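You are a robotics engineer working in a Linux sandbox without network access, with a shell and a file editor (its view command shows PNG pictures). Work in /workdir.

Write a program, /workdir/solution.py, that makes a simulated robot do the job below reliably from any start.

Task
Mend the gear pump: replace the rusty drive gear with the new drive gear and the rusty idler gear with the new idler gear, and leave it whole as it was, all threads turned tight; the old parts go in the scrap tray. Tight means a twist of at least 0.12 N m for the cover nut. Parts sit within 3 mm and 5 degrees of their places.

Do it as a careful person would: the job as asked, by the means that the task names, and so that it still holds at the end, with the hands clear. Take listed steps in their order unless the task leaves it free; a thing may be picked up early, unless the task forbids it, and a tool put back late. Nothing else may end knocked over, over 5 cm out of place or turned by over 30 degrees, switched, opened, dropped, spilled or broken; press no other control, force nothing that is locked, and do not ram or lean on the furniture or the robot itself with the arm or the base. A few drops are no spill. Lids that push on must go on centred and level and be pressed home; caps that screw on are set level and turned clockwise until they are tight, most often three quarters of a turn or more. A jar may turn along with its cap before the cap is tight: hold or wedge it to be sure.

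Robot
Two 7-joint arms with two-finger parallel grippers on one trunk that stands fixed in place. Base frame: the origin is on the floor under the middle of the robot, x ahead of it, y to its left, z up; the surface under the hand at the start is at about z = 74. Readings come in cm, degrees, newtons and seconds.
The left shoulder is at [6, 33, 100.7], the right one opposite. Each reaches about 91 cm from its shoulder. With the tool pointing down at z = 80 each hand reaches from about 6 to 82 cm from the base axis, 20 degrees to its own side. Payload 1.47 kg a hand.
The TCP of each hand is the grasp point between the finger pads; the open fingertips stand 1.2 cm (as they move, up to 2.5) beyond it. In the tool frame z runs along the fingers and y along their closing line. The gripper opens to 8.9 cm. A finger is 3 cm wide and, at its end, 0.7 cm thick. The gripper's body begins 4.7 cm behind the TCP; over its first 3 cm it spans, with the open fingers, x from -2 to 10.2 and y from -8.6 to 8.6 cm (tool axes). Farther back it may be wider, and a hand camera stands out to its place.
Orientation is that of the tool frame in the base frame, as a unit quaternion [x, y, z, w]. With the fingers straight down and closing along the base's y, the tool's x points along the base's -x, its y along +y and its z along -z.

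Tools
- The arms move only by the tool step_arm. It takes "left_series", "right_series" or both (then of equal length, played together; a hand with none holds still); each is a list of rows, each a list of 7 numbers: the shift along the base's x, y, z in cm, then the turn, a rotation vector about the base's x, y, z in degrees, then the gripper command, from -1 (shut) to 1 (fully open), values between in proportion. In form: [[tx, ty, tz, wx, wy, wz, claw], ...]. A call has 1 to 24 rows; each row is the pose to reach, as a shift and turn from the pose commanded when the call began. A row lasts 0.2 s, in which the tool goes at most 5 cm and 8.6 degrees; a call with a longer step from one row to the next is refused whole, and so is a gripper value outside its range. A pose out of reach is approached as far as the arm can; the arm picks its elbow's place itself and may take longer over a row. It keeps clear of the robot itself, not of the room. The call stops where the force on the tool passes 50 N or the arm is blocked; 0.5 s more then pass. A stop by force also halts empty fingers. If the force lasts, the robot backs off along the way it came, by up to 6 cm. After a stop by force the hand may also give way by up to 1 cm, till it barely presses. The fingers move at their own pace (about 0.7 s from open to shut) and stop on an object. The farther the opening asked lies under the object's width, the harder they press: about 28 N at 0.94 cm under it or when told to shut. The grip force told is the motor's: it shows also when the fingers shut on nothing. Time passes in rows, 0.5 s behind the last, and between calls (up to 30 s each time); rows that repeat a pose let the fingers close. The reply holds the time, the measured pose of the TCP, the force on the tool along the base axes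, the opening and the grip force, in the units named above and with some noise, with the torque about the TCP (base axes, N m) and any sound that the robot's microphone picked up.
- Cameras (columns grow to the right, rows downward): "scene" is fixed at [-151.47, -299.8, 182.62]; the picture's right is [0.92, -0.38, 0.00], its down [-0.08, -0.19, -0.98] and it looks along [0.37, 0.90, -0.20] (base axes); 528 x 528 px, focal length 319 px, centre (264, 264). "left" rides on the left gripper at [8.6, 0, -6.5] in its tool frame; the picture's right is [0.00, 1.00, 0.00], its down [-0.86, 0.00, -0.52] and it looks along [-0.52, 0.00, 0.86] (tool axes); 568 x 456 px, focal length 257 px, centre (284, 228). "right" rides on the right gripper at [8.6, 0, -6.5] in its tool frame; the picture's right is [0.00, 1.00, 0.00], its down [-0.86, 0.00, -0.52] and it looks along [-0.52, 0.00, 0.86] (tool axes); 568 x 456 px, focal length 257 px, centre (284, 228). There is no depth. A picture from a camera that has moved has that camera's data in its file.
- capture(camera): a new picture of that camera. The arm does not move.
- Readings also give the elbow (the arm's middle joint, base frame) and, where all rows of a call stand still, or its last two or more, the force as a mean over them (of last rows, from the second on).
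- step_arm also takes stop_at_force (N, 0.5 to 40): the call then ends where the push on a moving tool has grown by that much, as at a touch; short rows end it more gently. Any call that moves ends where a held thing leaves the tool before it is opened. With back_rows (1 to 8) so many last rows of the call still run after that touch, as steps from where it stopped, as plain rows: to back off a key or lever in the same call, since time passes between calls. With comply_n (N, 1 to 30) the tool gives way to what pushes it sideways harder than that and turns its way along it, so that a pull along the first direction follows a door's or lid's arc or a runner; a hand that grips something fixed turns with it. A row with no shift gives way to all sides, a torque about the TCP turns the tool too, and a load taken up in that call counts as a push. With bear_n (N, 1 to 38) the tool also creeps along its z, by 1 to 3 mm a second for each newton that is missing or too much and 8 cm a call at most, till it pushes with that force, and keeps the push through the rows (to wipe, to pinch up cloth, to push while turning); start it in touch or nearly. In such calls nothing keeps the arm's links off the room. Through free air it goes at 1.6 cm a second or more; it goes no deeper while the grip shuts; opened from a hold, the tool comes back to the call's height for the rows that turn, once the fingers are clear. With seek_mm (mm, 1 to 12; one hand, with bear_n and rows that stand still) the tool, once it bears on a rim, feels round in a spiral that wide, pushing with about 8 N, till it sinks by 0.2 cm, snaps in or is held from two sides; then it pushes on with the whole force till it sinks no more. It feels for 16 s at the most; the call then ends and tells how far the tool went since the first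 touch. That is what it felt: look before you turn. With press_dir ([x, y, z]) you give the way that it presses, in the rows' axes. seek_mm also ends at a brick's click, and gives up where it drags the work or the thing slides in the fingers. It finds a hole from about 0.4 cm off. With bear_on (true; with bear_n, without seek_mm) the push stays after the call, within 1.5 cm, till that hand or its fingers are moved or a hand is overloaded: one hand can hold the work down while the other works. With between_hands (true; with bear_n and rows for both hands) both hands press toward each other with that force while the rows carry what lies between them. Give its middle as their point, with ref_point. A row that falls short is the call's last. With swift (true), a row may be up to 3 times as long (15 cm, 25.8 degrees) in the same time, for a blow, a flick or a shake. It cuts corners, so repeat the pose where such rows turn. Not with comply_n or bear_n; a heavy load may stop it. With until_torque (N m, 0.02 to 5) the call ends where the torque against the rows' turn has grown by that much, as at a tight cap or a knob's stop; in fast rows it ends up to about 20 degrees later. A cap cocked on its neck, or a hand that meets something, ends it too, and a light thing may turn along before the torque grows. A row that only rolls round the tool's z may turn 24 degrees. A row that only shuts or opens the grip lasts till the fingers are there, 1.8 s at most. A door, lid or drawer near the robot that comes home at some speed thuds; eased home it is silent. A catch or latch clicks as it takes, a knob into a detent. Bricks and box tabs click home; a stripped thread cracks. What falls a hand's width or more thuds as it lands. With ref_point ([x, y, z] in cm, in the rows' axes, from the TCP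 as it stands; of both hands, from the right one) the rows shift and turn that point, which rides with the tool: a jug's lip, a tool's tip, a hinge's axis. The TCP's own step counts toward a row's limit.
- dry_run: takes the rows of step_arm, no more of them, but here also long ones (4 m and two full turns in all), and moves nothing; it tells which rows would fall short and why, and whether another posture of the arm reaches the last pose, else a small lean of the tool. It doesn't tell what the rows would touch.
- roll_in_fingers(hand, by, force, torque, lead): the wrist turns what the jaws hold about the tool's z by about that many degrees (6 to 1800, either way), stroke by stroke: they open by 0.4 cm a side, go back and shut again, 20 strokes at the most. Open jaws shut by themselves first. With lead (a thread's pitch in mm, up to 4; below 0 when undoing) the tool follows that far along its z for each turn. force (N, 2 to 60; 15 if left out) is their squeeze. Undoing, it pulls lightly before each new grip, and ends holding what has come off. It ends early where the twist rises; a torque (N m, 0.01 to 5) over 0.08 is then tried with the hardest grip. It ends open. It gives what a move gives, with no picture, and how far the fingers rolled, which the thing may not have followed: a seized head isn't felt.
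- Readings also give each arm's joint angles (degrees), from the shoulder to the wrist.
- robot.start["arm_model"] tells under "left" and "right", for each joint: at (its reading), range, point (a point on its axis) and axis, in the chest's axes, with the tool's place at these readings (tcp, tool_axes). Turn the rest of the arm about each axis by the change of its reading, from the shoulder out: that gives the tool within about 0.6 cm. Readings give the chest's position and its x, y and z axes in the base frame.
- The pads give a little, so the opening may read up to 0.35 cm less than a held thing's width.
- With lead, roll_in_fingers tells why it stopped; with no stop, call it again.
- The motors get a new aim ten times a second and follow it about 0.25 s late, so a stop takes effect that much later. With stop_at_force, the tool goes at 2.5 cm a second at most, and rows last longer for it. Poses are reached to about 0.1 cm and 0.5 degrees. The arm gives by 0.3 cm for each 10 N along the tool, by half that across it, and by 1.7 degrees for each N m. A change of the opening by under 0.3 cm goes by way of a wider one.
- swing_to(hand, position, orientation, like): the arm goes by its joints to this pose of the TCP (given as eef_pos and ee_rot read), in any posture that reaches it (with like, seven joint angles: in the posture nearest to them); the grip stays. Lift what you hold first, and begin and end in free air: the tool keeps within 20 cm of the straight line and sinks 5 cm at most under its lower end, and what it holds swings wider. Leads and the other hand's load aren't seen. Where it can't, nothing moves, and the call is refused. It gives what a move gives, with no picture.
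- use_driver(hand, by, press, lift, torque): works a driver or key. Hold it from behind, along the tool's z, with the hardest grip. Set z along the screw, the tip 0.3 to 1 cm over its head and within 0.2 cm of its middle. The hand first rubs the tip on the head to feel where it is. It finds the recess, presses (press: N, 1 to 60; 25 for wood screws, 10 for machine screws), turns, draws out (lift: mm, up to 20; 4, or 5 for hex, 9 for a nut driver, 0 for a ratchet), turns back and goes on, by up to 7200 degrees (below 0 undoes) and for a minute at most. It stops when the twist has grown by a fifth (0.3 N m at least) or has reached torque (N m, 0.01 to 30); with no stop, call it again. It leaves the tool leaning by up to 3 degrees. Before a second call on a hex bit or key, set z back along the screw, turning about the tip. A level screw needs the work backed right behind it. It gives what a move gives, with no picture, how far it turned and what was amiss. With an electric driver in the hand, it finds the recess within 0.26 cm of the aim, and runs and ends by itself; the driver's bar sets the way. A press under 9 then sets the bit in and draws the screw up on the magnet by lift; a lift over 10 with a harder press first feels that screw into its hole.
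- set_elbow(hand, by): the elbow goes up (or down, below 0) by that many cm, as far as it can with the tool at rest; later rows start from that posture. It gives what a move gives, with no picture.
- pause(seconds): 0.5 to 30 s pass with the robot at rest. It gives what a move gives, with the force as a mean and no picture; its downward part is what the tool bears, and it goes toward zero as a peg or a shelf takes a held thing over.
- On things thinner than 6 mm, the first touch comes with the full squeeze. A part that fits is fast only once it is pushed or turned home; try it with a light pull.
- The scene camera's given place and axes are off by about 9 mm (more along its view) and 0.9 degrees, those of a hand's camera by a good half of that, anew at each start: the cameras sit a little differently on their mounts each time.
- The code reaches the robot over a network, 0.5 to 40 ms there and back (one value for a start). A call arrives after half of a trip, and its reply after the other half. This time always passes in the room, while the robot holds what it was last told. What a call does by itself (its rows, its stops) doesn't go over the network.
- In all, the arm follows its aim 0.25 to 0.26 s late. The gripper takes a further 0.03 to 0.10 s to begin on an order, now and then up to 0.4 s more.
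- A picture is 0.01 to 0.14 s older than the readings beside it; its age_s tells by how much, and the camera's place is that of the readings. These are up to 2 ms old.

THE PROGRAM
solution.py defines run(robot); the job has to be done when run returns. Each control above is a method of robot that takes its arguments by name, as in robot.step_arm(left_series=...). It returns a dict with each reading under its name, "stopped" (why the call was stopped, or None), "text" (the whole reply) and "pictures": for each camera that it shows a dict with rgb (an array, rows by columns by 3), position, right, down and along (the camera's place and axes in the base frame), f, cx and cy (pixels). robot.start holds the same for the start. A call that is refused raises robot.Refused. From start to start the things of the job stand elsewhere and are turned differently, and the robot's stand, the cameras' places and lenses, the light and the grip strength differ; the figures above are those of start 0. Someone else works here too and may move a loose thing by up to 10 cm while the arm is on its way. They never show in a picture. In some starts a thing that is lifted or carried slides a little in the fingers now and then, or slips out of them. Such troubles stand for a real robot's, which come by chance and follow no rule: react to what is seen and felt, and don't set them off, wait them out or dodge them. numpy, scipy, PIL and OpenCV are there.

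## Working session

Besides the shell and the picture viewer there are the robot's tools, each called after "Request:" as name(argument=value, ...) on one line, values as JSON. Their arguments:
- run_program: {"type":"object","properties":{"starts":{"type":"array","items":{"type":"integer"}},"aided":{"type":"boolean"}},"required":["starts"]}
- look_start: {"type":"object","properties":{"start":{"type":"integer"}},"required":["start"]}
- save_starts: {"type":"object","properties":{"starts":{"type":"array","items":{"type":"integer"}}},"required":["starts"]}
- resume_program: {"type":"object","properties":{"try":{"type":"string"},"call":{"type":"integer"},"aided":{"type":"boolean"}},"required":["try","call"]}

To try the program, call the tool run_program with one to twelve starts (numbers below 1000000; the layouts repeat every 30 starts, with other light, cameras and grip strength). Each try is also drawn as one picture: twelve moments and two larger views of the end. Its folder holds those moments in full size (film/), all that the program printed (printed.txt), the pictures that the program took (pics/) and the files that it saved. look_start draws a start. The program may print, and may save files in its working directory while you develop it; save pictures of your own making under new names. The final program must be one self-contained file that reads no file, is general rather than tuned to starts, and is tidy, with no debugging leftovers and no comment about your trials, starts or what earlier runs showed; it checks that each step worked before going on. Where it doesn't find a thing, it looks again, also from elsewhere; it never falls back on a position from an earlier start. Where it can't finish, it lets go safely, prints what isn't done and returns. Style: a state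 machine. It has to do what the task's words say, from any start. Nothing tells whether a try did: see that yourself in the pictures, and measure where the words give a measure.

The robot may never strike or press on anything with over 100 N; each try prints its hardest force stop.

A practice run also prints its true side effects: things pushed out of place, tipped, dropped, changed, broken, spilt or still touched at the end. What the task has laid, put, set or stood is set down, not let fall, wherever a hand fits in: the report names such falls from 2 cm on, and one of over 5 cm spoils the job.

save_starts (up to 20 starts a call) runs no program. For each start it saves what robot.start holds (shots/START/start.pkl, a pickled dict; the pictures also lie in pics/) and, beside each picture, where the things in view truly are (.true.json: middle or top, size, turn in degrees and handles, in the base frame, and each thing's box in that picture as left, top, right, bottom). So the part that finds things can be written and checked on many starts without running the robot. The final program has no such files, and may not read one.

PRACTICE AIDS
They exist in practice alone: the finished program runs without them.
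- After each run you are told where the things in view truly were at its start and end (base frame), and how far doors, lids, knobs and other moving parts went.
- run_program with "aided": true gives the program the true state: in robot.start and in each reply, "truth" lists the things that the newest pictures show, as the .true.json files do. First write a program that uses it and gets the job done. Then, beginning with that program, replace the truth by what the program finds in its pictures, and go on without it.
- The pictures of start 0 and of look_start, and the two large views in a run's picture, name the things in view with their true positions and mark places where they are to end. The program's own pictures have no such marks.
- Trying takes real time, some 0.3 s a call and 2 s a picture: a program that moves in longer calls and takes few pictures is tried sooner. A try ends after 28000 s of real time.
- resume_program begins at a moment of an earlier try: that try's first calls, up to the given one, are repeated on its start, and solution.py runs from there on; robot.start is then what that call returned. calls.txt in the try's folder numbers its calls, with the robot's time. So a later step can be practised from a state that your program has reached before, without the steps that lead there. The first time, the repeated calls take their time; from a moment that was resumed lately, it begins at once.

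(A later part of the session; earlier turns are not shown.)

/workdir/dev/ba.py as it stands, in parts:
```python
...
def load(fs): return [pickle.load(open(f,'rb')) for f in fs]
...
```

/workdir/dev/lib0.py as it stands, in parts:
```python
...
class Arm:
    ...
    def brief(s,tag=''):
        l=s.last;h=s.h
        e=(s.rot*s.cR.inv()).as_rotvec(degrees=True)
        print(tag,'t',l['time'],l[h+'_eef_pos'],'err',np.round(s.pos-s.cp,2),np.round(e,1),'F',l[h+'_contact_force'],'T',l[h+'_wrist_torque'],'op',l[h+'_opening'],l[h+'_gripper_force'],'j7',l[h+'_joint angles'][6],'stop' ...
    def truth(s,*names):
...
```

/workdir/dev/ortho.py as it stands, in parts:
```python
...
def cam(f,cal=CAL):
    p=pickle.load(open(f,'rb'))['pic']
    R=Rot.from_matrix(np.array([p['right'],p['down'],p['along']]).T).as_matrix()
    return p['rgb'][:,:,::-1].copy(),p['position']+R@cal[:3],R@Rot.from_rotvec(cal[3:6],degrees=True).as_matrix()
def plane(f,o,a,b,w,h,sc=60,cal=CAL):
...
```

View /workdir/v/a.png

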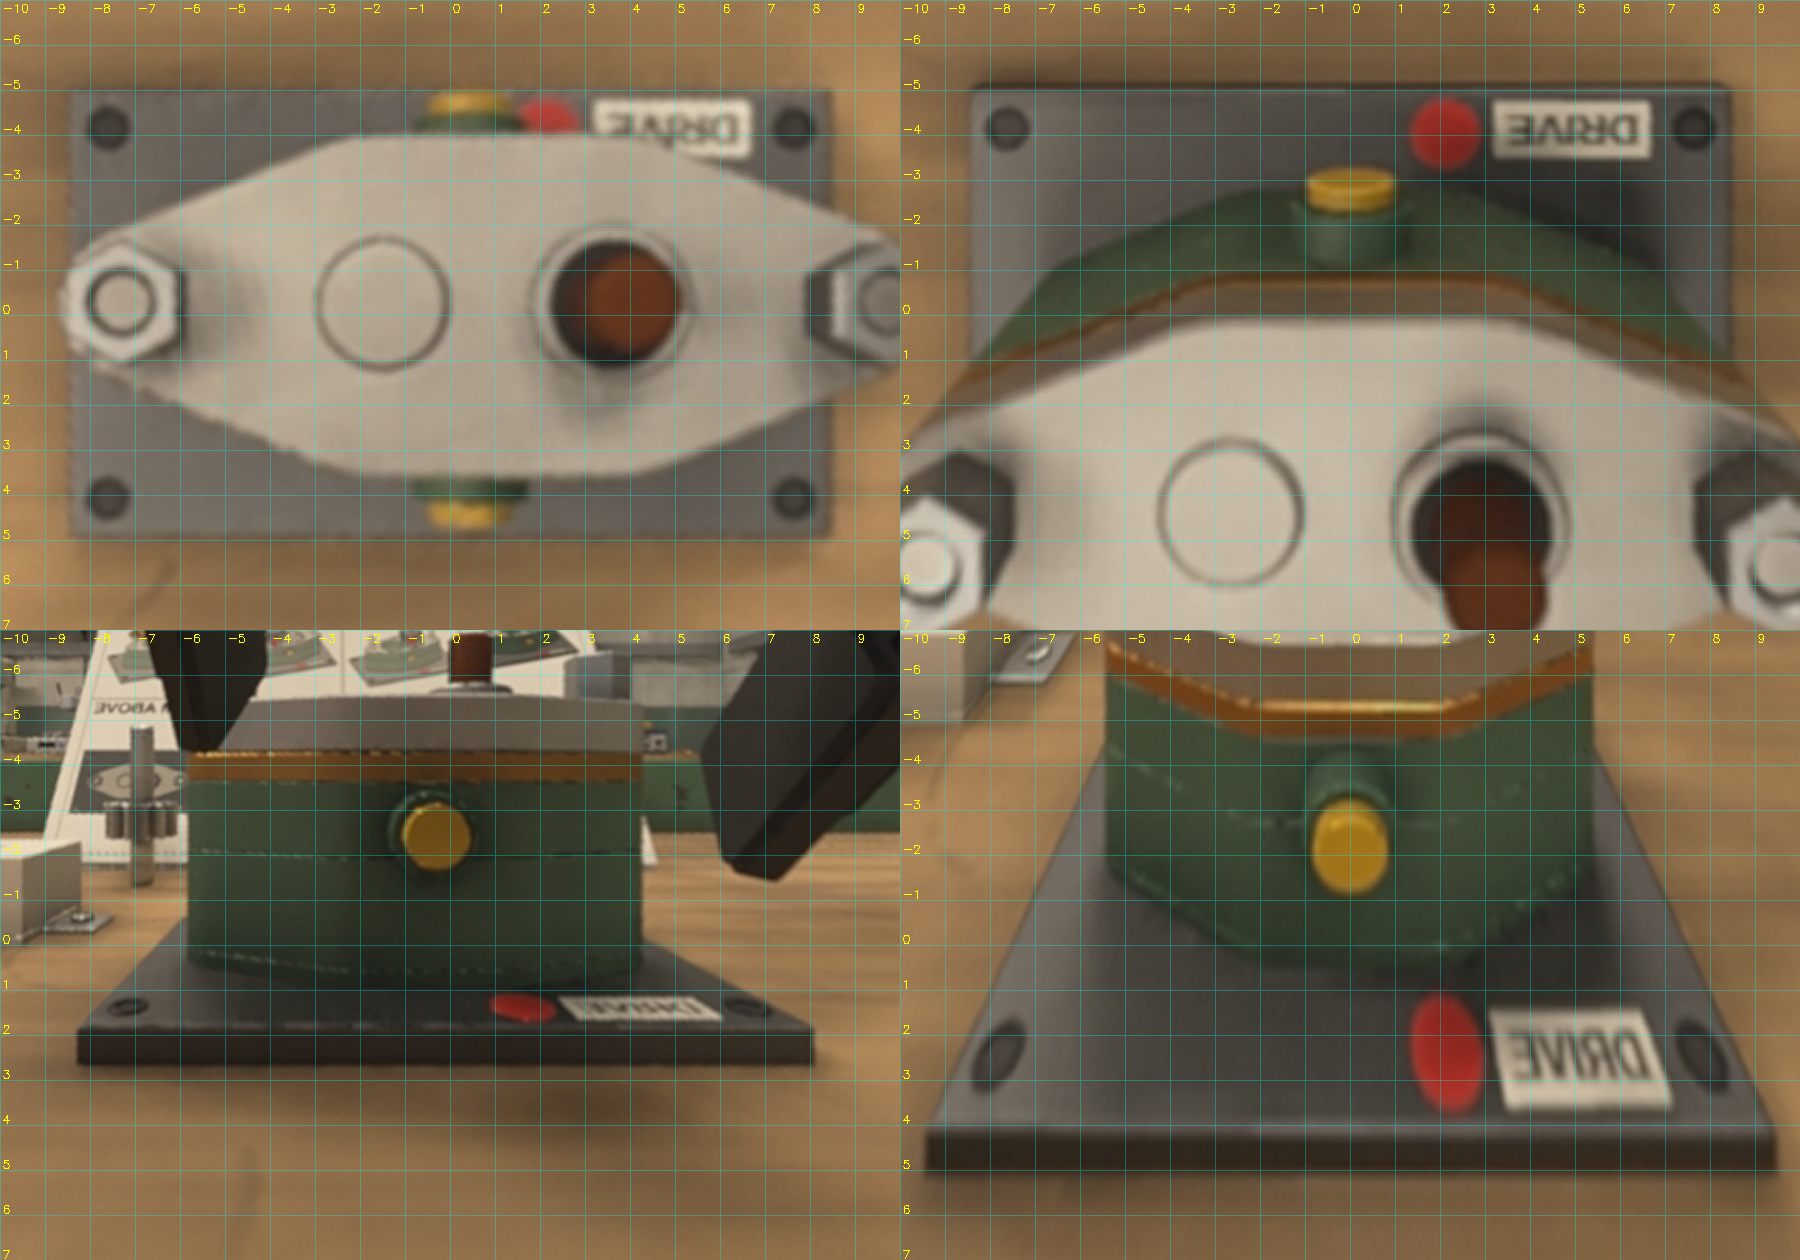

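View /workdir/v/b.png

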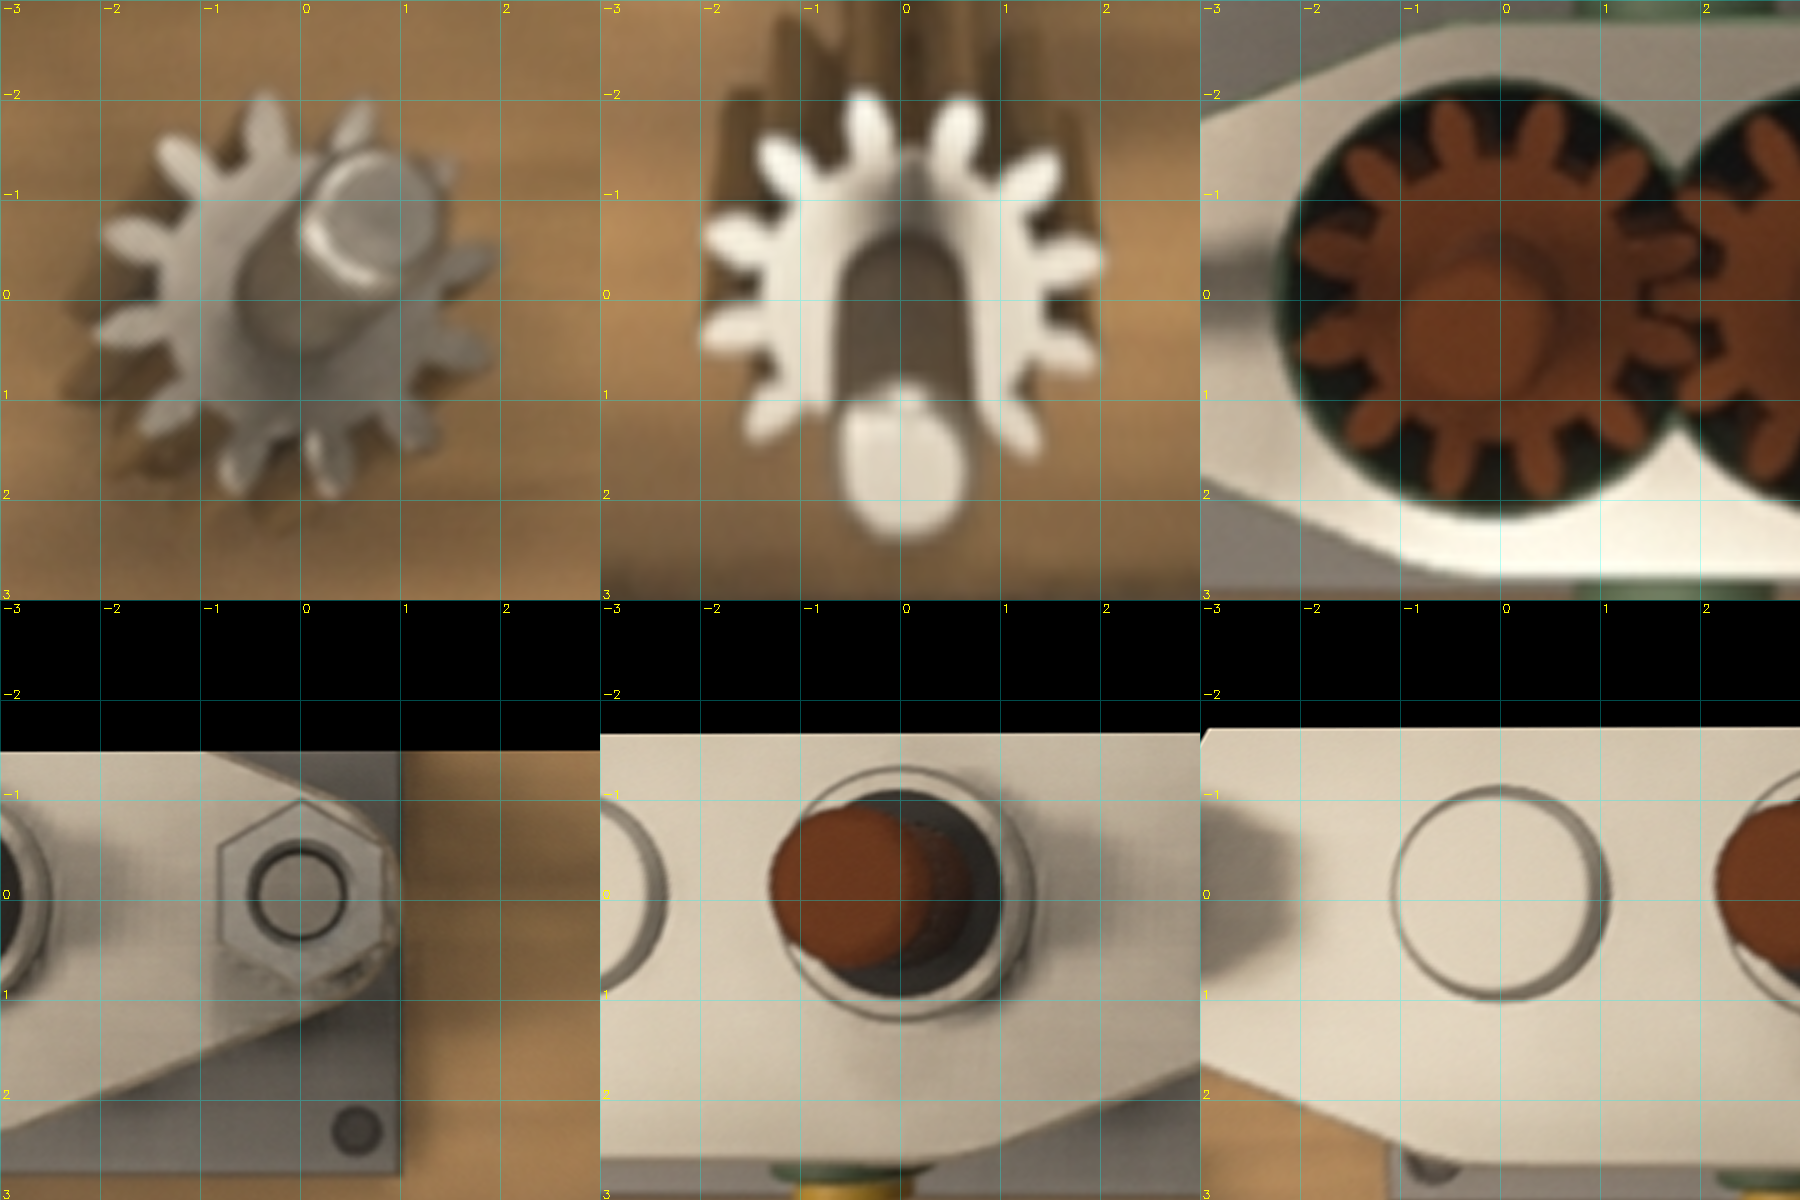

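```bash
cd /workdir/dev; cat > p0_head.py <<'E'
"""Mend the gear pump: swap both rusty gears for the new ones and close it up again.

Lengths are in cm, angles in degrees, forces in newtons. A pose is a 4 x 4 matrix.
"""
import cv2
import numpy as np
from scipy import ndimage
from scipy.spatial.transform import Rotation

# ------------------------------------------------------------------ geometry

X, Y, Z = np.eye(3)


def unit(v):
    v = np.asarray(v, float)
    return v / np.maximum(np.linalg.norm(v, axis=-1, keepdims=True), 1e-9)


def rot(vector):
    return Rotation.from_rotvec(vector, degrees=True).as_matrix()


def rotvec(matrix):
    return Rotation.from_matrix(matrix[:3, :3]).as_rotvec(degrees=True)


def pose(place=(0, 0, 0), turn=np.eye(3)):
    out = np.eye(4)
    out[:3, :3], out[:3, 3] = turn, place
    return out


def inv(p):
    return pose(-p[:3, :3].T @ p[:3, 3], p[:3, :3].T)


def apply(p, points):
    return np.asarray(points, float) @ p[:3, :3].T + p[:3, 3]


def shifted(p, by):
    return pose(p[:3, 3] + by, p[:3, :3])


def nudged(p, step):
    """Shift and turn a pose about its own origin, along the axes of its parent frame."""
    return pose(p[:3, 3] + step[:3], rot(step[3:6]) @ p[:3, :3])


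def heading(v):
    return float(np.degrees(np.arctan2(v[1], v[0])))


def compass(angle):
    return np.array([np.cos(np.radians(angle)), np.sin(np.radians(angle)), 0.0])


def angle_between(a, b):
    return float(np.degrees(np.arccos(np.clip(unit(a) @ unit(b), -1, 1))))


def wrap(angle, period=360.0):
    return (angle + period / 2) % period - period / 2


def flat_distance(a, b):
    return float(np.hypot(a[0] - b[0], a[1] - b[1]))


def swing(a, b):
    """The smallest rotation that takes direction a to direction b."""
    return rot(unit(np.cross(a, b)) * angle_between(a, b))

E
cat > p1_models.py <<'E'

# -------------------------------------------------------------- part models

def circle(radius, x=0.0, y=0.0, corners=36):
    a = np.linspace(0, 2 * np.pi, corners, endpoint=False)
    return np.c_[x + radius * np.cos(a), y + radius * np.sin(a)]


def rectangle(x0, x1, y0, y1):
    return np.array([[x0, y0], [x1, y0], [x1, y1], [x0, y1]], float)


def hull(*outlines):
    return cv2.convexHull(np.vstack(outlines).astype(np.float32))[:, 0].astype(float)


def resample(outline, spacing):
    """Evenly spaced points along a closed outline, with its direction at each."""
    loop = np.vstack([outline, outline[:1]])
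    run = np.r_[0, np.cumsum(np.linalg.norm(np.diff(loop, axis=0), axis=1))]
    count = max(8, round(run[-1] / spacing))
    at = (np.arange(count) + 0.5) * run[-1] / count

    def along(s):
        return np.c_[np.interp(s % run[-1], run, loop[:, 0]), np.interp(s % run[-1], run, loop[:, 1])]

    chord = along(at + 0.07) - along(at - 0.07)
    straight = np.linalg.norm(chord, axis=1) > 0.125
    return along(at)[straight], unit(chord)[straight]


class Prism:
    """An outline with holes, drawn out along z. Height zero makes it a painted mark."""
    CELL = 0.02

    def __init__(self, outline, z0, z1, holes=(), spacing=0.25, creased=False):
        self.outline, self.z0, self.z1, self.creased, self.spacing = outline, z0, z1, creased, spacing
        side = np.roll(outline, -1, 0) - outline
        self.normals = np.c_[side[:, 1], -side[:, 0]]
        rims = [(resample(o, spacing), z) for o in (outline, *holes) for z in {z0, z1}]
        self.points = np.vstack([np.c_[p, np.full(len(p), z)] for (p, _), z in rims])
        self.tangents = np.vstack([np.c_[t, np.zeros(len(t))] for (_, t), _ in rims])
        self.corner = outline.min(0) - 0.1
        size = np.ceil((outline.max(0) + 0.1 - self.corner) / self.CELL).astype(int)
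        filled = np.zeros(size[::-1], np.uint8)
        for shape, value in [(outline, 1)] + [(h, 0) for h in holes]:
            cv2.fillPoly(filled, [np.round((shape - self.corner) / self.CELL).astype(np.int32)], value)
        self.solid = cv2.erode(filled, np.ones((5, 5), np.uint8)) > 0

    def edges(self, eye):
        facing = np.einsum("ij,ij->i", self.normals, eye[:2] - self.outline) > 0
        upright = self.outline if self.creased else self.outline[facing != np.roll(facing, 1)]
        levels = np.arange(self.z0 + 0.15, self.z1 - 0.1, max(self.spacing, 0.25))
        sides = np.c_[np.repeat(upright, len(levels), 0), np.tile(levels, len(upright))]
        return np.vstack([self.points, sides]), np.vstack([self.tangents, np.tile(Z, (len(sides), 1))])

    def hides(self, points, eye):
        hidden = np.zeros(len(points), bool)
        if self.z1 - self.z0 < 0.08:
            return hidden
        ray = eye - points
        ray[np.abs(ray) < 1e-6] = 1e-6
        low = np.r_[self.corner, self.z0 + 0.03]
        high = np.r_[self.outline.max(0), self.z1 - 0.03]
        a, b = (low - points) / ray, (high - points) / ray
        enter = np.minimum(a, b).max(1).clip(0, None)
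        leave = np.maximum(a, b).min(1).clip(None, 1)
        k = np.flatnonzero(enter < leave)
        steps = enter[k, None] + (leave - enter)[k, None] * np.linspace(0.0, 1.0, 24)
        cells = ((points[k, None, :2] + steps[..., None] * ray[k, None, :2] - self.corner) / self.CELL + 0.5)
        cells = cells.astype(int).clip(0, np.array(self.solid.shape[::-1]) - 1)
        hidden[k] = self.solid[cells[..., 1], cells[..., 0]].any(1)
        return hidden


class Model:
    """A rigid part made of prisms; screens hide edges but show none of their own."""

    def __init__(self, prisms, screens=()):
        self.prisms, self.screens = list(prisms), list(screens)

    def hides(self, points, eye):
        return np.any([p.hides(points, eye) for p in self.prisms + self.screens], axis=0)

    def edges(self, eye):
        points, tangents = map(np.vstack, zip(*(p.edges(eye) for p in self.prisms)))
        seen = ~self.hides(points, eye)
        return points[seen], tangents[seen]


STUD_Y, BORE_Y = 5.8, 1.8
DECK_Z, STUD_Z = 6.5, 10.3
PLATE_H, COVER_H, NUT_H = 0.8, 1.6, 1.5
NUT_FLATS, PITCH = 1.7, 0.15
SHAFT_R, TEETH_R, TEETH_H, JOURNAL = 0.7, 2.05, 2.0, 2.9
FLANGE_W = 5.6

FLANGE = hull(*(circle(r, 0, s * y, 72) for r, y in ((FLANGE_W / 2, BORE_Y), (1.3, STUD_Y)) for s in (1, -1)))
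HEXAGON = circle(NUT_FLATS / np.sqrt(3), corners=6)
STUD_HOLES = [circle(0.63, 0, s * STUD_Y) for s in (1, -1)]
TOOTH = [(1.42, 0.19), (1.62, 0.21), (1.80, 0.19), (1.94, 0.14), (TEETH_R, 0.08)]
TEETH = np.array([(rot(Z * 30 * k) @ [np.sqrt(r * r - w * w), w, 0])[:2] for k in range(12)
                  for r, w in [(r, -w) for r, w in TOOTH] + TOOTH[::-1]])


def gear_model(top):
    """The origin is the middle of the teeth; z runs to the end that is up in the pump."""
    return Model([Prism(TEETH, -TEETH_H / 2, TEETH_H / 2, spacing=0.2),
                  Prism(circle(SHAFT_R), -TEETH_H / 2 - JOURNAL, -TEETH_H / 2, spacing=0.2),
                  Prism(circle(SHAFT_R), TEETH_H / 2, top, spacing=0.2)])


def pump_model():
    """The closed pump. The origin is on the bench, and y runs from the idler to the drive gear."""
    lid = DECK_Z + PLATE_H + COVER_H
    marks = [circle(0.5, x, y) for x in (-4.1, 4.1) for y in (-7.6, 7.6)]
    marks += [circle(0.77, -4.05, 2.07), rectangle(-4.75, -3.5, 3.2, 6.6)]
    return Model([Prism(rectangle(-5, 5, -8.5, 8.5), 0, 1.0, spacing=0.5),
                  *(Prism(m, 1.0, 1.0, spacing=0.4) for m in marks),
                  Prism(FLANGE, 1.0, DECK_Z, spacing=0.5),
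                  Prism(FLANGE, DECK_Z + PLATE_H, lid, spacing=0.3),
                  Prism(circle(1.05, 0, BORE_Y), lid + 0.5, lid + 0.5)],
                 [Prism(FLANGE, DECK_Z - 0.02, DECK_Z + PLATE_H + 0.02),
                  Prism(rectangle(-4.2, 4.2, -1.1, 1.1), 4.3, 6.45),
                  Prism(circle(0.8, 0, BORE_Y), lid, lid + 2.3),
                  *(Prism(circle(1.1, 0, s * STUD_Y), lid, lid + NUT_H) for s in (1, -1))])


GEAR_TOP = {"drive": 5.6, "idler": 2.9}
GEAR_FOOT = TEETH_H / 2 + JOURNAL
MODELS = {
    "pump": pump_model(),
    "drive": gear_model(GEAR_TOP["drive"]),
    "idler": gear_model(GEAR_TOP["idler"]),
    "nut": Model([Prism(HEXAGON, 0, NUT_H, [circle(0.54)], spacing=0.15, creased=True)]),
    "plate": Model([Prism(FLANGE, 0, PLATE_H, STUD_HOLES + [circle(0.83, 0, s * BORE_Y) for s in (1, -1)])]),
    "cover": Model([Prism(FLANGE, 0, COVER_H, STUD_HOLES),
                    Prism(circle(1.05, 0, BORE_Y), COVER_H + 0.5, COVER_H + 0.5, spacing=0.15),
                    Prism(circle(1.03, 0, -BORE_Y), COVER_H + 0.1, COVER_H + 0.1)]),
}

E
cat > p2_vision.py <<'E'

# ------------------------------------------------------------------- vision

CAMERA = pose((8.64, -0.03, -6.52), np.array([[0, 1, 0], [-0.856, 0, -0.517], [-0.517, 0, 0.856]]).T)
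CAMERA[:3, :3] = rot(rotvec(CAMERA))


def fingertip(opening):
    """How far the fingertips stand beyond the tool's grasp point."""
    return float(np.interp(opening, [0, 2, 4, 5, 6, 7, 8, 8.9], [2.47, 2.5, 2.41, 2.29, 2.11, 1.88, 1.58, 1.24]))


def sample(image, uv):
    uv = np.asarray(uv, np.float32)
    flat = uv.reshape(-1, 2)
    padded = np.zeros((-(-max(len(flat), 1) // 256) * 256, 2), np.float32)
    padded[:len(flat)] = flat
    out = cv2.remap(image, padded.reshape(-1, 256, 2), None, cv2.INTER_LINEAR, borderMode=cv2.BORDER_REPLICATE)
    return out.reshape(-1, *image.shape[2:])[:len(flat)].reshape(*uv.shape[:-1], *image.shape[2:])


class Mount:
    """How a hand camera truly sits, relative to the place that the robot reports for it."""

    def __init__(self):
        self.error = np.eye(4)
        self.known = False


class View:
    """One picture of a hand camera."""
    BINS = 8

    def __init__(self, picture, mount, opening):
        self.rgb = np.ascontiguousarray(picture["rgb"])
        self.smooth = cv2.GaussianBlur(self.rgb.astype(np.float32), (0, 0), 0.7)
        self.focal = picture["f"]
        self.centre = np.array([picture["cx"], picture["cy"]]) - 0.5
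        axes = np.array([picture["right"], picture["down"], picture["along"]]).T
        self.reported = pose(picture["position"], rot(rotvec(axes)))
        self.tool = self.reported @ inv(CAMERA)
        self.mount, self.opening = mount, opening
        self.open_sky = self._beside_fingers()
        self._responses = {}

    @property
    def camera(self):
        return self.reported @ self.mount.error

    def pixels(self, points):
        """Where points given in the camera's frame lie in the picture."""
        return self.focal * points[..., :2] / np.maximum(points[..., 2:], 0.5) + self.centre

    def project(self, points):
        return self.pixels(apply(inv(self.camera), points))

    def cast(self, uv, level):
        """Where the rays through pixels meet a level plane."""
        uv = np.asarray(uv, float)
        rays = np.concatenate([(uv - self.centre) / self.focal, np.ones((*uv.shape[:-1], 1))], -1)
        rays = rays @ self.camera[:3, :3].T
        eye = self.camera[:3, 3]
        return eye + rays * (level - eye[2]) / np.minimum(rays[..., 2:], -0.05)

    def usable(self, uv):
        return sample(self.open_sky, uv) > 0

    def _beside_fingers(self):
        mask = np.full(self.rgb.shape[:2], 255, np.uint8)
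        to_camera = inv(CAMERA @ self.mount.error)
        for block in finger_blocks(self.opening):
            corners = self.pixels(apply(to_camera, block))
            cv2.fillConvexPoly(mask, np.round(hull(corners)).astype(np.int32), 0)
        mask[[0, -1]], mask[:, [0, -1]], mask[-14:] = 0, 0, 0
        margin = 7 if self.mount.known else 21
        return (cv2.erode(mask, np.ones((margin, margin), np.uint8)) > 0).astype(np.uint8)

    def responses(self, blur):
        """For each edge direction, how much a pixel looks like it lies on such an edge (0 on average)."""
        if blur not in self._responses:
            gx, gy = (cv2.Sobel(self.smooth, cv2.CV_32F, *d, scale=0.125) for d in ((1, 0), (0, 1)))
            xx, yy, xy = (gx * gx).sum(2), (gy * gy).sum(2), (gx * gy).sum(2)
            twice = np.arctan2(2 * xy, xx - yy)
            strength = np.sqrt(xx + yy)
            strength = strength ** 2 / (strength ** 2 + 7.0 ** 2) * self.open_sky
            maps = []
            for k in range(self.BINS):
                agree = np.cos(twice - 2 * np.pi * k / self.BINS)
                maps.append(cv2.GaussianBlur((strength * agree).astype(np.float32), (0, 0), blur))
            self._responses[blur] = np.stack(maps)
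        return self._responses[blur]

    def outline(self, model, placed, others=()):
        """The model's visible edge points, with their pixels and the edge's normal there."""
        to_camera = inv(self.camera) @ placed
        points, tangents = model.edges(inv(to_camera)[:3, 3])
        seen = apply(to_camera, points)[:, 2] > 2
        for other, where in others:
            local = inv(where) @ placed
            seen &= ~other.hides(apply(local, points), apply(inv(where), self.camera[:3, 3]))
        uv = self.pixels(apply(to_camera, points))
        run = unit(self.pixels(apply(to_camera, points + 0.01 * tangents)) - uv)
        return points[seen], uv[seen], np.c_[-run[seen, 1], run[seen, 0]]

    def nearest_edges(self, uv, normals, reach):
        """Along each normal, the offset of the best edge within reach, and its quality from 0 to 1."""
        s = np.arange(-reach - 1.0, reach + 1.01, 0.5)
        across = np.c_[-normals[:, 1], normals[:, 0]]
        line = uv[:, None] + s[None, :, None] * normals[:, None]
        left, middle, right = (sample(self.smooth, line + k * across[:, None]) for k in (-1, 0, 1))
        profile = (left + middle + right) / 3
        slope = np.linalg.norm(profile[:, 2:] - profile[:, :-2], axis=2)
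        skew = np.linalg.norm(right - left, axis=2)[:, 2:-2] / 2
        before, here, after = slope[:, :-2], slope[:, 1:-1], slope[:, 2:]
        quality = here ** 2 / (here ** 2 + 6.0 ** 2 + 4 * skew ** 2) * ((here >= before) & (here > after))
        worth = quality * here ** 0.25 * np.exp(-0.5 * (s[2:-2] / (0.7 * reach)) ** 2)
        k, best = np.arange(len(uv)), worth.argmax(1)
        bend = np.minimum(before[k, best] - 2 * here[k, best] + after[k, best], -1e-6)
        offset = s[2:-2][best] + (0.25 * (before[k, best] - after[k, best]) / bend).clip(-0.25, 0.25)
        return offset, quality[k, best] * self.usable(uv) * self.usable(uv + offset[:, None] * normals)


def finger_blocks(opening):
    """Convex blocks that enclose each finger and its links, in the tool's frame."""
    gap, tip = opening / 2, fingertip(opening)
    sections = [[(gap, gap + 0.65, 1.0, tip), (gap, gap + 0.7, 1.5, tip - 0.7), (gap, gap + 0.7, 1.5, tip - 6.0)],
                [(gap + 0.5, gap + 1.3, 1.4, tip - 1.5), (gap + 0.5, gap + 1.4, 1.4, tip - 6.0)],
                [(gap + 0.5, gap + 2.0, 1.9, tip - 3.6), (gap + 0.4, gap + 2.6, 1.9, tip - 5.0),
                 (min(gap + 0.6, 2.6), 0.45 * gap + 6.4, 1.9, -6.5)]]
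    return [np.array([(sx * x, side * y, z) for y0, y1, x, z in section for y in (y0, y1) for sx in (1, -1)])
            for section in sections for side in (1, -1)]


def adjust(model, views, place, slack, reaches, others=(), before_pass=None):
    """Find the numbers q for which the model at place(q, view) lies on the pictures' edges.

    slack tells how far each number may be from 0. Returns q and the share of edges that agree.
    """
    slack = np.asarray(slack, float)
    q = np.zeros(len(slack))
    steps = np.diag(np.minimum(slack, 1.0) * 1e-3)
    for reach in reaches:
        matches = []
        for view in views:
            points, uv, normals = view.outline(model, place(q, view), others)
            offset, quality = view.nearest_edges(uv, normals, reach)
            k = quality > 0.15
            matches.append((view, points[k], uv[k] + offset[k, None] * normals[k], normals[k], quality[k]))

        def misses(at):
            return np.concatenate([((v.pixels(apply(inv(v.camera) @ place(at, v), p)) - goal) * n).sum(1)
                                   for v, p, goal, n, _ in matches])

        quality = np.concatenate([m[4] for m in matches])
        miss = misses(q)
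        slopes = np.stack([(misses(q + d) - miss) / d.sum() for d in steps], 1)
        change = np.zeros(len(q))
        for _ in range(4):
            weight = quality / (1 + ((miss + slopes @ change) / (0.3 * reach)) ** 2) ** 2
            normal = slopes.T @ (slopes * weight[:, None]) + np.diag(slack ** -2.0)
            change = -np.linalg.solve(normal, slopes.T @ (weight * miss) + q / slack ** 2)
        q = q + change
    return q, agreement(model, views, lambda view: place(q, view), others)


def agreement(model, views, place, others=()):
    """The share of the model's visible edges that the pictures confirm."""
    good, count = 0.0, 0.0
    for view in views:
        _, uv, normals = view.outline(model, place(view), others)
        offset, quality = view.nearest_edges(uv, normals, 2.0)
        good += (quality * np.exp(-0.5 * (offset / 0.9) ** 2)).sum()
        count += view.usable(uv).sum() + 0.1 * len(uv)
    return good / max(count, 20.0)


FREE = (1.0, 1.0, 1.0, 10.0, 10.0, 10.0)
LEVEL = (1.0, 1.0, 0.02, 0.05, 0.05, 10.0)


def fit(model, views, start, slack=FREE, reaches=(4, 3, 2, 2, 1.5), others=(), held=False):
    """Refine a part's pose: in the base frame, or in the tool's frame if it is held."""
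    def place(q, view):
        return view.tool @ nudged(start, q) if held else nudged(start, q)

    q, score = adjust(model, views, place, slack, reaches, others)
    return nudged(start, q), score

E
cat > tv.py <<'E'
import pickle,glob,os,json,time,sys
D=os.path.dirname(os.path.abspath(__file__))
for f in ['p0_head.py','p1_models.py','p2_vision.py','p3_find.py']:
    if os.path.exists(D+'/'+f): exec(compile(open(D+'/'+f).read(),f,'exec'))
np.set_printoptions(suppress=True,precision=3,linewidth=160)
def lv(f,mount):
    s=pickle.load(open(f,'rb'))
    v=View(s['pic'],mount,s['opening'] if 'opening' in s else s['last'][s['cam']+'_opening']); v.name=f.split('/')[-1][:-4]; v.truth=s.get('truth'); v.hand=s['cam']
    return v
def draw(v,items=(),sc=2,crop=None,mask=True,text=''):
    im=cv2.resize(v.rgb[:,:,::-1],None,fx=sc,fy=sc,interpolation=cv2.INTER_CUBIC)
    if mask:
        cs,_=cv2.findContours(cv2.resize(v.open_sky,None,fx=sc,fy=sc,interpolation=cv2.INTER_NEAREST),cv2.RETR_LIST,cv2.CHAIN_APPROX_NONE)
        cv2.drawContours(im,cs,-1,(255,0,255),1)
    c=None
    for m,P in items:
        _,uv,n=v.outline(m,P)
        if not len(uv): continue
        off,q=v.nearest_edges(uv,n,2.0)
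        c=(uv.min(0)+uv.max(0))/2
        for p,o,qq in zip(uv,off,q):
            cv2.circle(im,tuple(np.round((p+0.5)*sc-0.5).astype(int).clip(-9999,9999).tolist()),1,(0,255,0) if qq>0.3 and abs(o)<1 else (0,0,255),-1)
    if crop and c is not None: im=cv2.getRectSubPix(im,(int(crop*sc),int(crop*sc)),tuple(map(float,c.clip(0,[567,455])*sc)))
    cv2.putText(im,getattr(v,'name','')+' '+text,(5,18),0,0.6,(0,255,255),2)
    return im
def sheet(ims,cols,out='/workdir/v/a.png'):
    H=max(i.shape[0] for i in ims);W=max(i.shape[1] for i in ims)
    ims=[cv2.copyMakeBorder(i,0,H-i.shape[0],0,W-i.shape[1],0) for i in ims]
    while len(ims)%cols: ims.append(ims[0]*0)
    cv2.imwrite(out,np.vstack([np.hstack(ims[i:i+cols]) for i in range(0,len(ims),cols)]))
def pv(P): return np.r_[P[:3,3],rotvec(P)]
E
cat > t1.py <<'E'
from tv import *
m=Mount()
V=[lv(f'../runs/004_start0/v{i}.pkl',m) for i in (0,1,2,3,4,5,6,7,8,11)]+[lv(f'../runs/005_start0/{n}.pkl',m) for n in ('g0','g1','g2','n0')]
P0=pose((51,3.5,74))
def cal(V,slack):
    m.error=np.eye(4)
    def place(q,v): return v.camera@inv(v.reported@nudged(np.eye(4),q[:6]))@nudged(P0,q[6:])
    t=time.time()
    q,s=adjust(MODELS['pump'],V,place,slack,(8,6,4,3,2,2,1.5))
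    print(q,round(s,2),round(time.time()-t,2)); return q
full=[.5,.5,.5,1,1,1,1,1,1,.01,.01,5]
for idx in [(1,4,6),(1,3,4,8),(0,2,5,7),(3,5,8,9),(1,3,4,5,8),(0,1,2,3,4,5,6,7,8,9)]: cal([V[i] for i in idx],full)
q=cal(V,full)
q=cal(V,full[:6]+[.001]*6)
m.error=nudged(np.eye(4),q[:6]); m.known=True
V=[lv(f'../runs/004_start0/v{i}.pkl',m) for i in (1,3,4,8)]+[lv(f'../runs/005_start0/{n}.pkl',m) for n in ('n0','f1.2')]
sheet([draw(v,[(MODELS['pump'],P0)],1.15) for v in V],3)
E
python3 t1.py
```

```text
[-0.058 -0.029 -0.004 -0.267 -0.034 -0.021 -0.016  0.036 -0.239 -0.    -0.    -0.165] 0.63 0.15
[-0.014  0.261 -0.265  0.101 -0.053 -0.476 -0.034  0.011  0.111 -0.    -0.001  0.146] 0.62 0.14
[-0.037 -0.051 -0.104 -0.088 -0.291  0.286 -0.118 -0.013 -0.277 -0.     0.    -0.354] 0.59 0.17
[-0.012  0.251 -0.314  0.263 -0.081 -0.539 -0.085 -0.013  0.077  0.    -0.     0.203] 0.56 0.14
[-0.016  0.031 -0.207 -0.35  -0.071 -0.486 -0.024  0.026 -0.047  0.    -0.     0.254] 0.6 0.22
[-0.001  0.236 -0.308 -0.044 -0.113 -0.327 -0.025  0.016  0.133  0.    -0.001  0.018] 0.59 0.45
[-0.021  0.222 -0.264 -0.005 -0.094 -0.527 -0.035 -0.014  0.113 -0.    -0.001  0.266] 0.57 0.47
[-0.014  0.177 -0.121 -0.003 -0.129 -0.277 -0.     0.     0.    -0.    -0.     0.   ] 0.54 0.48
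```

View /workdir/v/a.png

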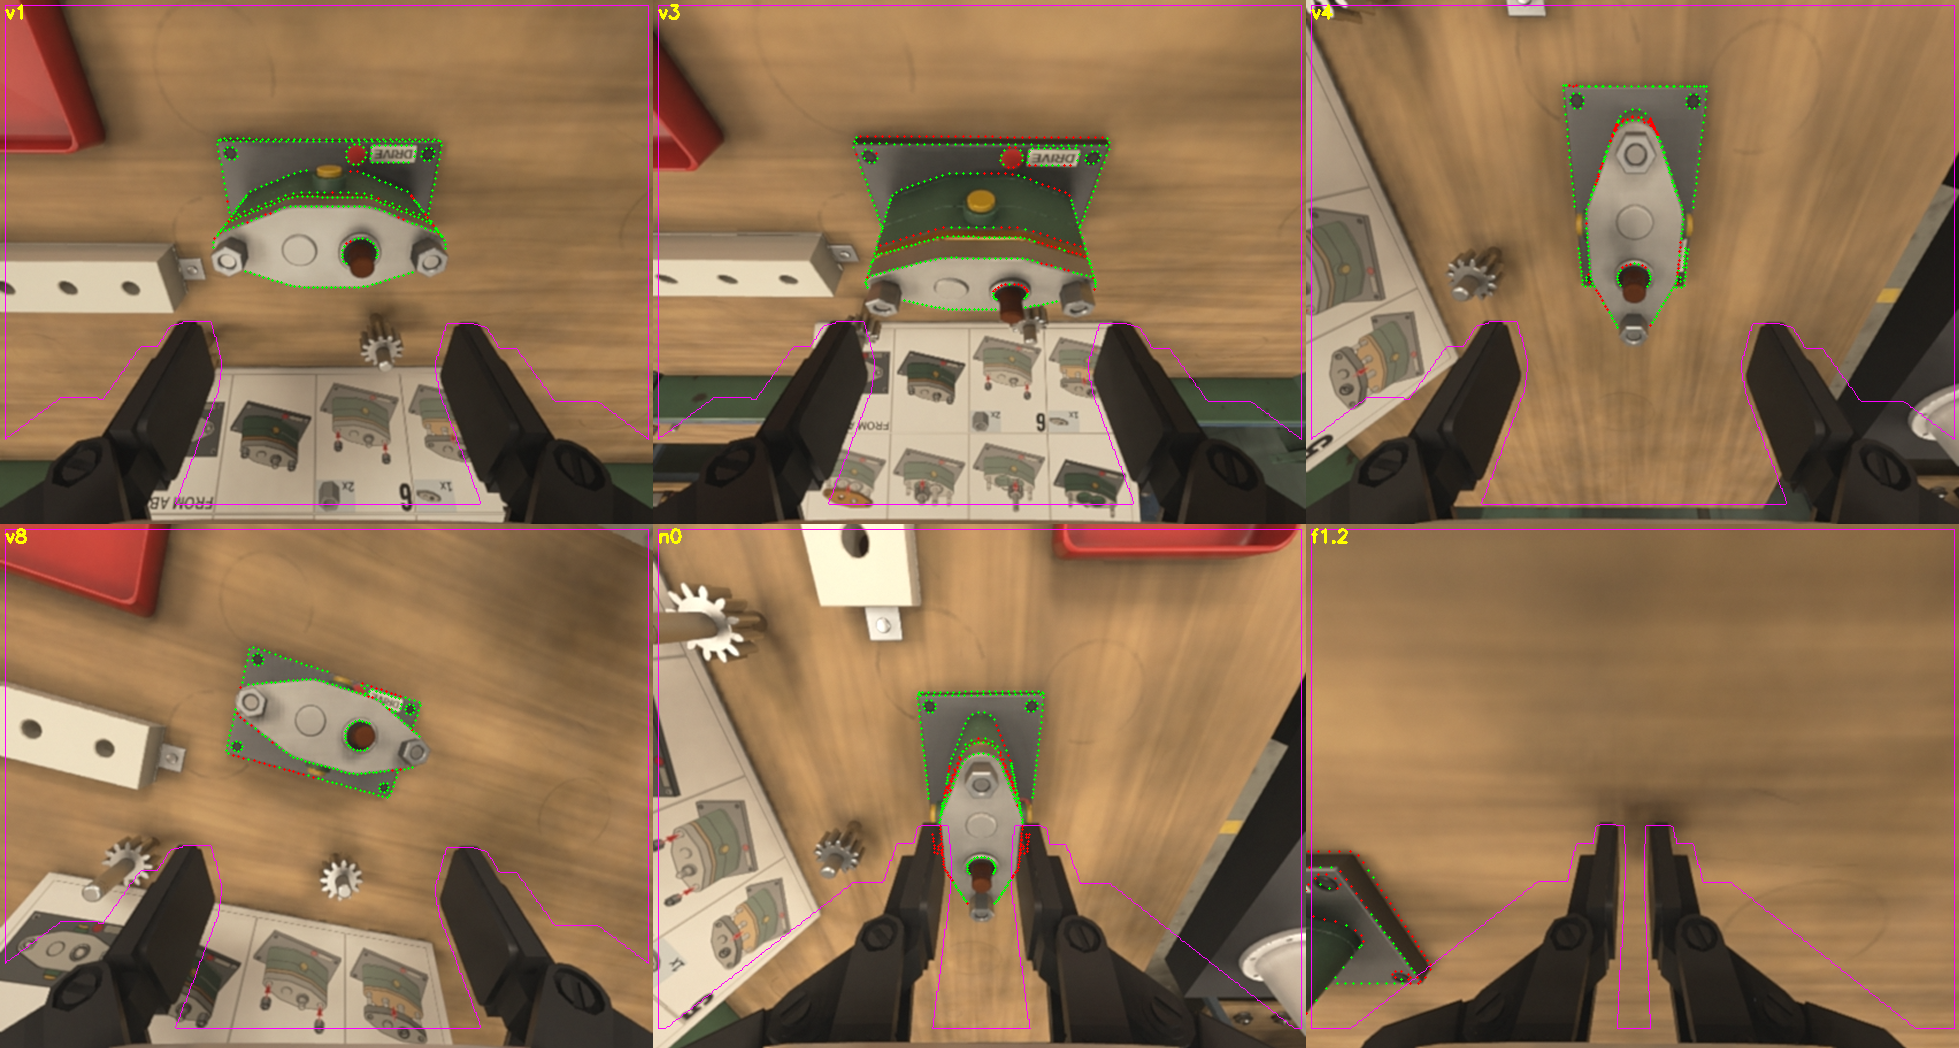

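```bash
cd /workdir/dev; cat > geo.py <<'E'
from tv import *
from scipy.optimize import least_squares
def geofit(build,par,V,places,cal0,freecal=True,iters=(3,2,2,1.5,1.5),prior=0.3,verbose=True):
    """build(par)->list of (outline,z) rims and a Model for hiding"""
    names=list(par); p=np.array([par[n] for n in names],float); p0=p.copy(); c=np.array(cal0,float)
    def pts(p,counts=None):
        rims,M=build(dict(zip(names,p)))
        return rims,M
    for reach in iters:
        rims,M=pts(p)
        def P(rims): return np.vstack([np.c_[o,np.full(len(o),z)] for o,z in rims])
        def T(rims): return np.vstack([np.c_[unit(np.roll(o,-1,0)-np.roll(o,1,0)),np.zeros(len(o))] for o,z in rims])
        G=np.concatenate([np.full(len(o),i) for i,(o,z) in enumerate(rims)])
        X0=P(rims);T0=T(rims)
        J=np.stack([(P(pts(p+0.01*e)[0])-X0)/0.01 for e in np.eye(len(p))],-1)
        ms=[]
        for v,pl in zip(V,places):
            v.mount.error=nudged(np.eye(4),c)
            tc=inv(v.camera)@pl
            seen=~M.hides(X0,inv(tc)[:3,3])
            uv=v.pixels(apply(tc,X0)); run=unit(v.pixels(apply(tc,X0+0.01*T0))-uv); n=np.c_[-run[:,1],run[:,0]]
            off,q=v.nearest_edges(uv,n,reach); k=seen&(q>0.4)
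            idx=np.flatnonzero(k)
            d=np.linalg.norm(uv[idx,None]-uv[None,seen],axis=2); d[G[idx,None]==G[None,seen]]=99
            idx=idx[d.min(1)>3.0] if len(idx) else idx
            ms.append((v,pl,idx,uv[idx]+off[idx,None]*n[idx],n[idx]))
        def res(x):
            Xn=X0+J@x[6:]
            E=nudged(np.eye(4),c+x[:6])
            return np.concatenate([((v.pixels(apply(inv(v.reported@E)@pl,Xn[i]))-g)*n).sum(1) for v,pl,i,g,n in ms]+[(p+x[6:]-p0)/prior*0.3,x[:6]*(0.01 if freecal else 1e3)])
        o=least_squares(res,np.zeros(6+len(p)),loss='soft_l1',f_scale=0.3)
        c=c+o.x[:6];p=p+o.x[6:]
    r=o.fun[:-6-len(p)]
    g=np.concatenate([G[m[2]] for m in ms])
    print('cal',c,'med',np.median(abs(r)).round(3),len(r)); print({n:round(float(x),3) for n,x in zip(names,p)})
    print('per rim',[(i,int((g==i).sum()),float(np.median(abs(r[g==i])).round(2))) for i in np.unique(g).tolist()])
    print('per view',[(m[0].name,float(np.median(abs(x)).round(2))) for m,x in zip(ms,np.split(r,np.cumsum([len(m[2]) for m in ms])[:-1])) if len(x)])
    return c,dict(zip(names,p))
def rect(x0,x1,y0,y1,n=(16,26)):
    a=(np.arange(n[0])+1)/(n[0]+1);b=(np.arange(n[1])+1)/(n[1]+1)
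    return np.vstack([np.c_[x0+(x1-x0)*a,a*0+y0],np.c_[b*0+x1,y0+(y1-y0)*b],np.c_[x1-(x1-x0)*a,a*0+y1],np.c_[b*0+x0,y1-(y1-y0)*b]])
FP,FT=resample(FLANGE,0.3)
def flange(d): return FP+d*np.c_[FT[:,1],-FT[:,0]]
if __name__=='__main__':
    m=Mount(); m.known=True
    V=[lv(f'../runs/004_start0/v{i}.pkl',m) for i in range(12) if i not in (9,10)]+[lv(f'../runs/005_start0/{n}.pkl',m) for n in ('g0','g1','g2','n0','f1.2','r2')]
    def build(p):
        rims=[(rect(-p['bx'],p['bx'],-p['by'],p['by']),p['bz0']),(rect(-p['tx'],p['tx'],-p['ty'],p['ty']),p['bz1'])]
        rims+=[(circle(p['sr'],a*p['sx'],b*p['sy'],10),p['sz']) for a in(1,-1) for b in (1,-1)]
        rims+=[(circle(p['dr'],p['dx'],p['dy'],14),p['dz']),(rect(p['l0'],p['l1'],p['l2'],p['l3'],(3,8)),p['lz'])]
        rims+=[(flange(p['f0']),p['fz0']),(flange(p['f1']),p['fz1']),(flange(p['f2']),p['fz2']),(flange(p['f3']),p['fz3']),(circle(p['br'],0,1.8,24),p['bz'])]
        return rims,Model([Prism(rectangle(-4.9,4.9,-8.4,8.4),0,0.75),Prism(flange(-0.05),1,8.8)]+MODELS['pump'].screens)
    par=dict(bx=5,by=8.5,bz0=0,tx=5,ty=8.5,bz1=1,sr=.5,sx=4.1,sy=7.6,sz=1,dr=.77,dx=-4.05,dy=2.07,dz=1,l0=-4.75,l1=-3.5,l2=3.2,l3=6.6,lz=1,f0=0,fz0=1,f1=0,fz1=6.5,f2=0,fz2=7.3,f3=0,fz3=8.9,br=1.05,bz=9.4)
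    for fc in (False,True): geofit(build,par,V,[pose((51,3.5,74))]*len(V),[-0.005,0.096,-0.139,-0.143,-0.113,-0.248],fc)
E
python3 geo.py
```

```text
cal [-0.021  0.128 -0.093 -0.143 -0.113 -0.249] med 0.272 3130
{'bx': 4.904, 'by': 8.44, 'bz0': 0.067, 'tx': 5.01, 'ty': 8.481, 'bz1': 0.997, 'sr': 0.482, 'sx': 4.098, 'sy': 7.587, 'sz': 1.108, 'dr': 0.764, 'dx': -4.004, 'dy': 2.071, 'dz': 1.088, 'l0': -4.725, 'l1': -3.479, 'l2': 3.133, 'l3': 6.611, 'lz': 1.1, 'f0': -0.007, 'fz0': 1.096, 'f1': -0.048, 'fz1': 6.627, 'f2': -0.002, 'fz2': 7.307, 'f3': -0.04, 'fz3': 8.881, 'br': 1.02, 'bz': 9.497}
per rim [(0, 141, 0.15), (1, 524, 0.35), (2, 62, 0.18), (3, 55, 0.14), (4, 97, 0.24), (5, 112, 0.19), (6, 99, 0.16), (7, 160, 0.23), (8, 340, 0.25), (9, 23, 0.3), (10, 291, 0.29), (11, 986, 0.35), (12, 240, 0.3)]
per view [('v0', 0.22), ('v1', 0.23), ('v2', 0.3), ('v3', 0.24), ('v4', 0.21), ('v5', 0.49), ('v6', 0.25), ('v7', 0.27), ('v8', 0.25), ('v11', 0.29), ('g0', 0.39), ('g1', 0.44), ('g2', 0.21), ('n0', 0.27), ('f1.2', 0.29), ('r2', 0.45)]
cal [-0.028  0.149 -0.067 -0.06  -0.092 -0.283] med 0.267 3119
{'bx': 4.917, 'by': 8.489, 'bz0': 0.073, 'tx': 5.01, 'ty': 8.486, 'bz1': 0.977, 'sr': 0.482, 'sx': 4.099, 'sy': 7.588, 'sz': 1.088, 'dr': 0.763, 'dx': -4.012, 'dy': 2.067, 'dz': 1.087, 'l0': -4.733, 'l1': -3.487, 'l2': 3.13, 'l3': 6.601, 'lz': 1.097, 'f0': -0.003, 'fz0': 1.083, 'f1': -0.038, 'fz1': 6.62, 'f2': -0.01, 'fz2': 7.29, 'f3': -0.038, 'fz3': 8.868, 'br': 1.017, 'bz': 9.48}
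per rim [(0, 143, 0.11), (1, 522, 0.35), (2, 62, 0.22), (3, 55, 0.15), (4, 97, 0.27), (5, 112, 0.17), (6, 98, 0.16), (7, 160, 0.24), (8, 336, 0.22), (9, 43, 0.24), (10, 273, 0.27), (11, 978, 0.33), (12, 240, 0.29)]
per view [('v0', 0.19), ('v1', 0.2), ('v2', 0.32), ('v3', 0.23), ('v4', 0.21), ('v5', 0.44), ('v6', 0.25), ('v7', 0.28), ('v8', 0.24), ('v11', 0.27), ('g0', 0.37), ('g1', 0.43), ('g2', 0.2), ('n0', 0.25), ('f1.2', 0.3), ('r2', 0.52)]
```

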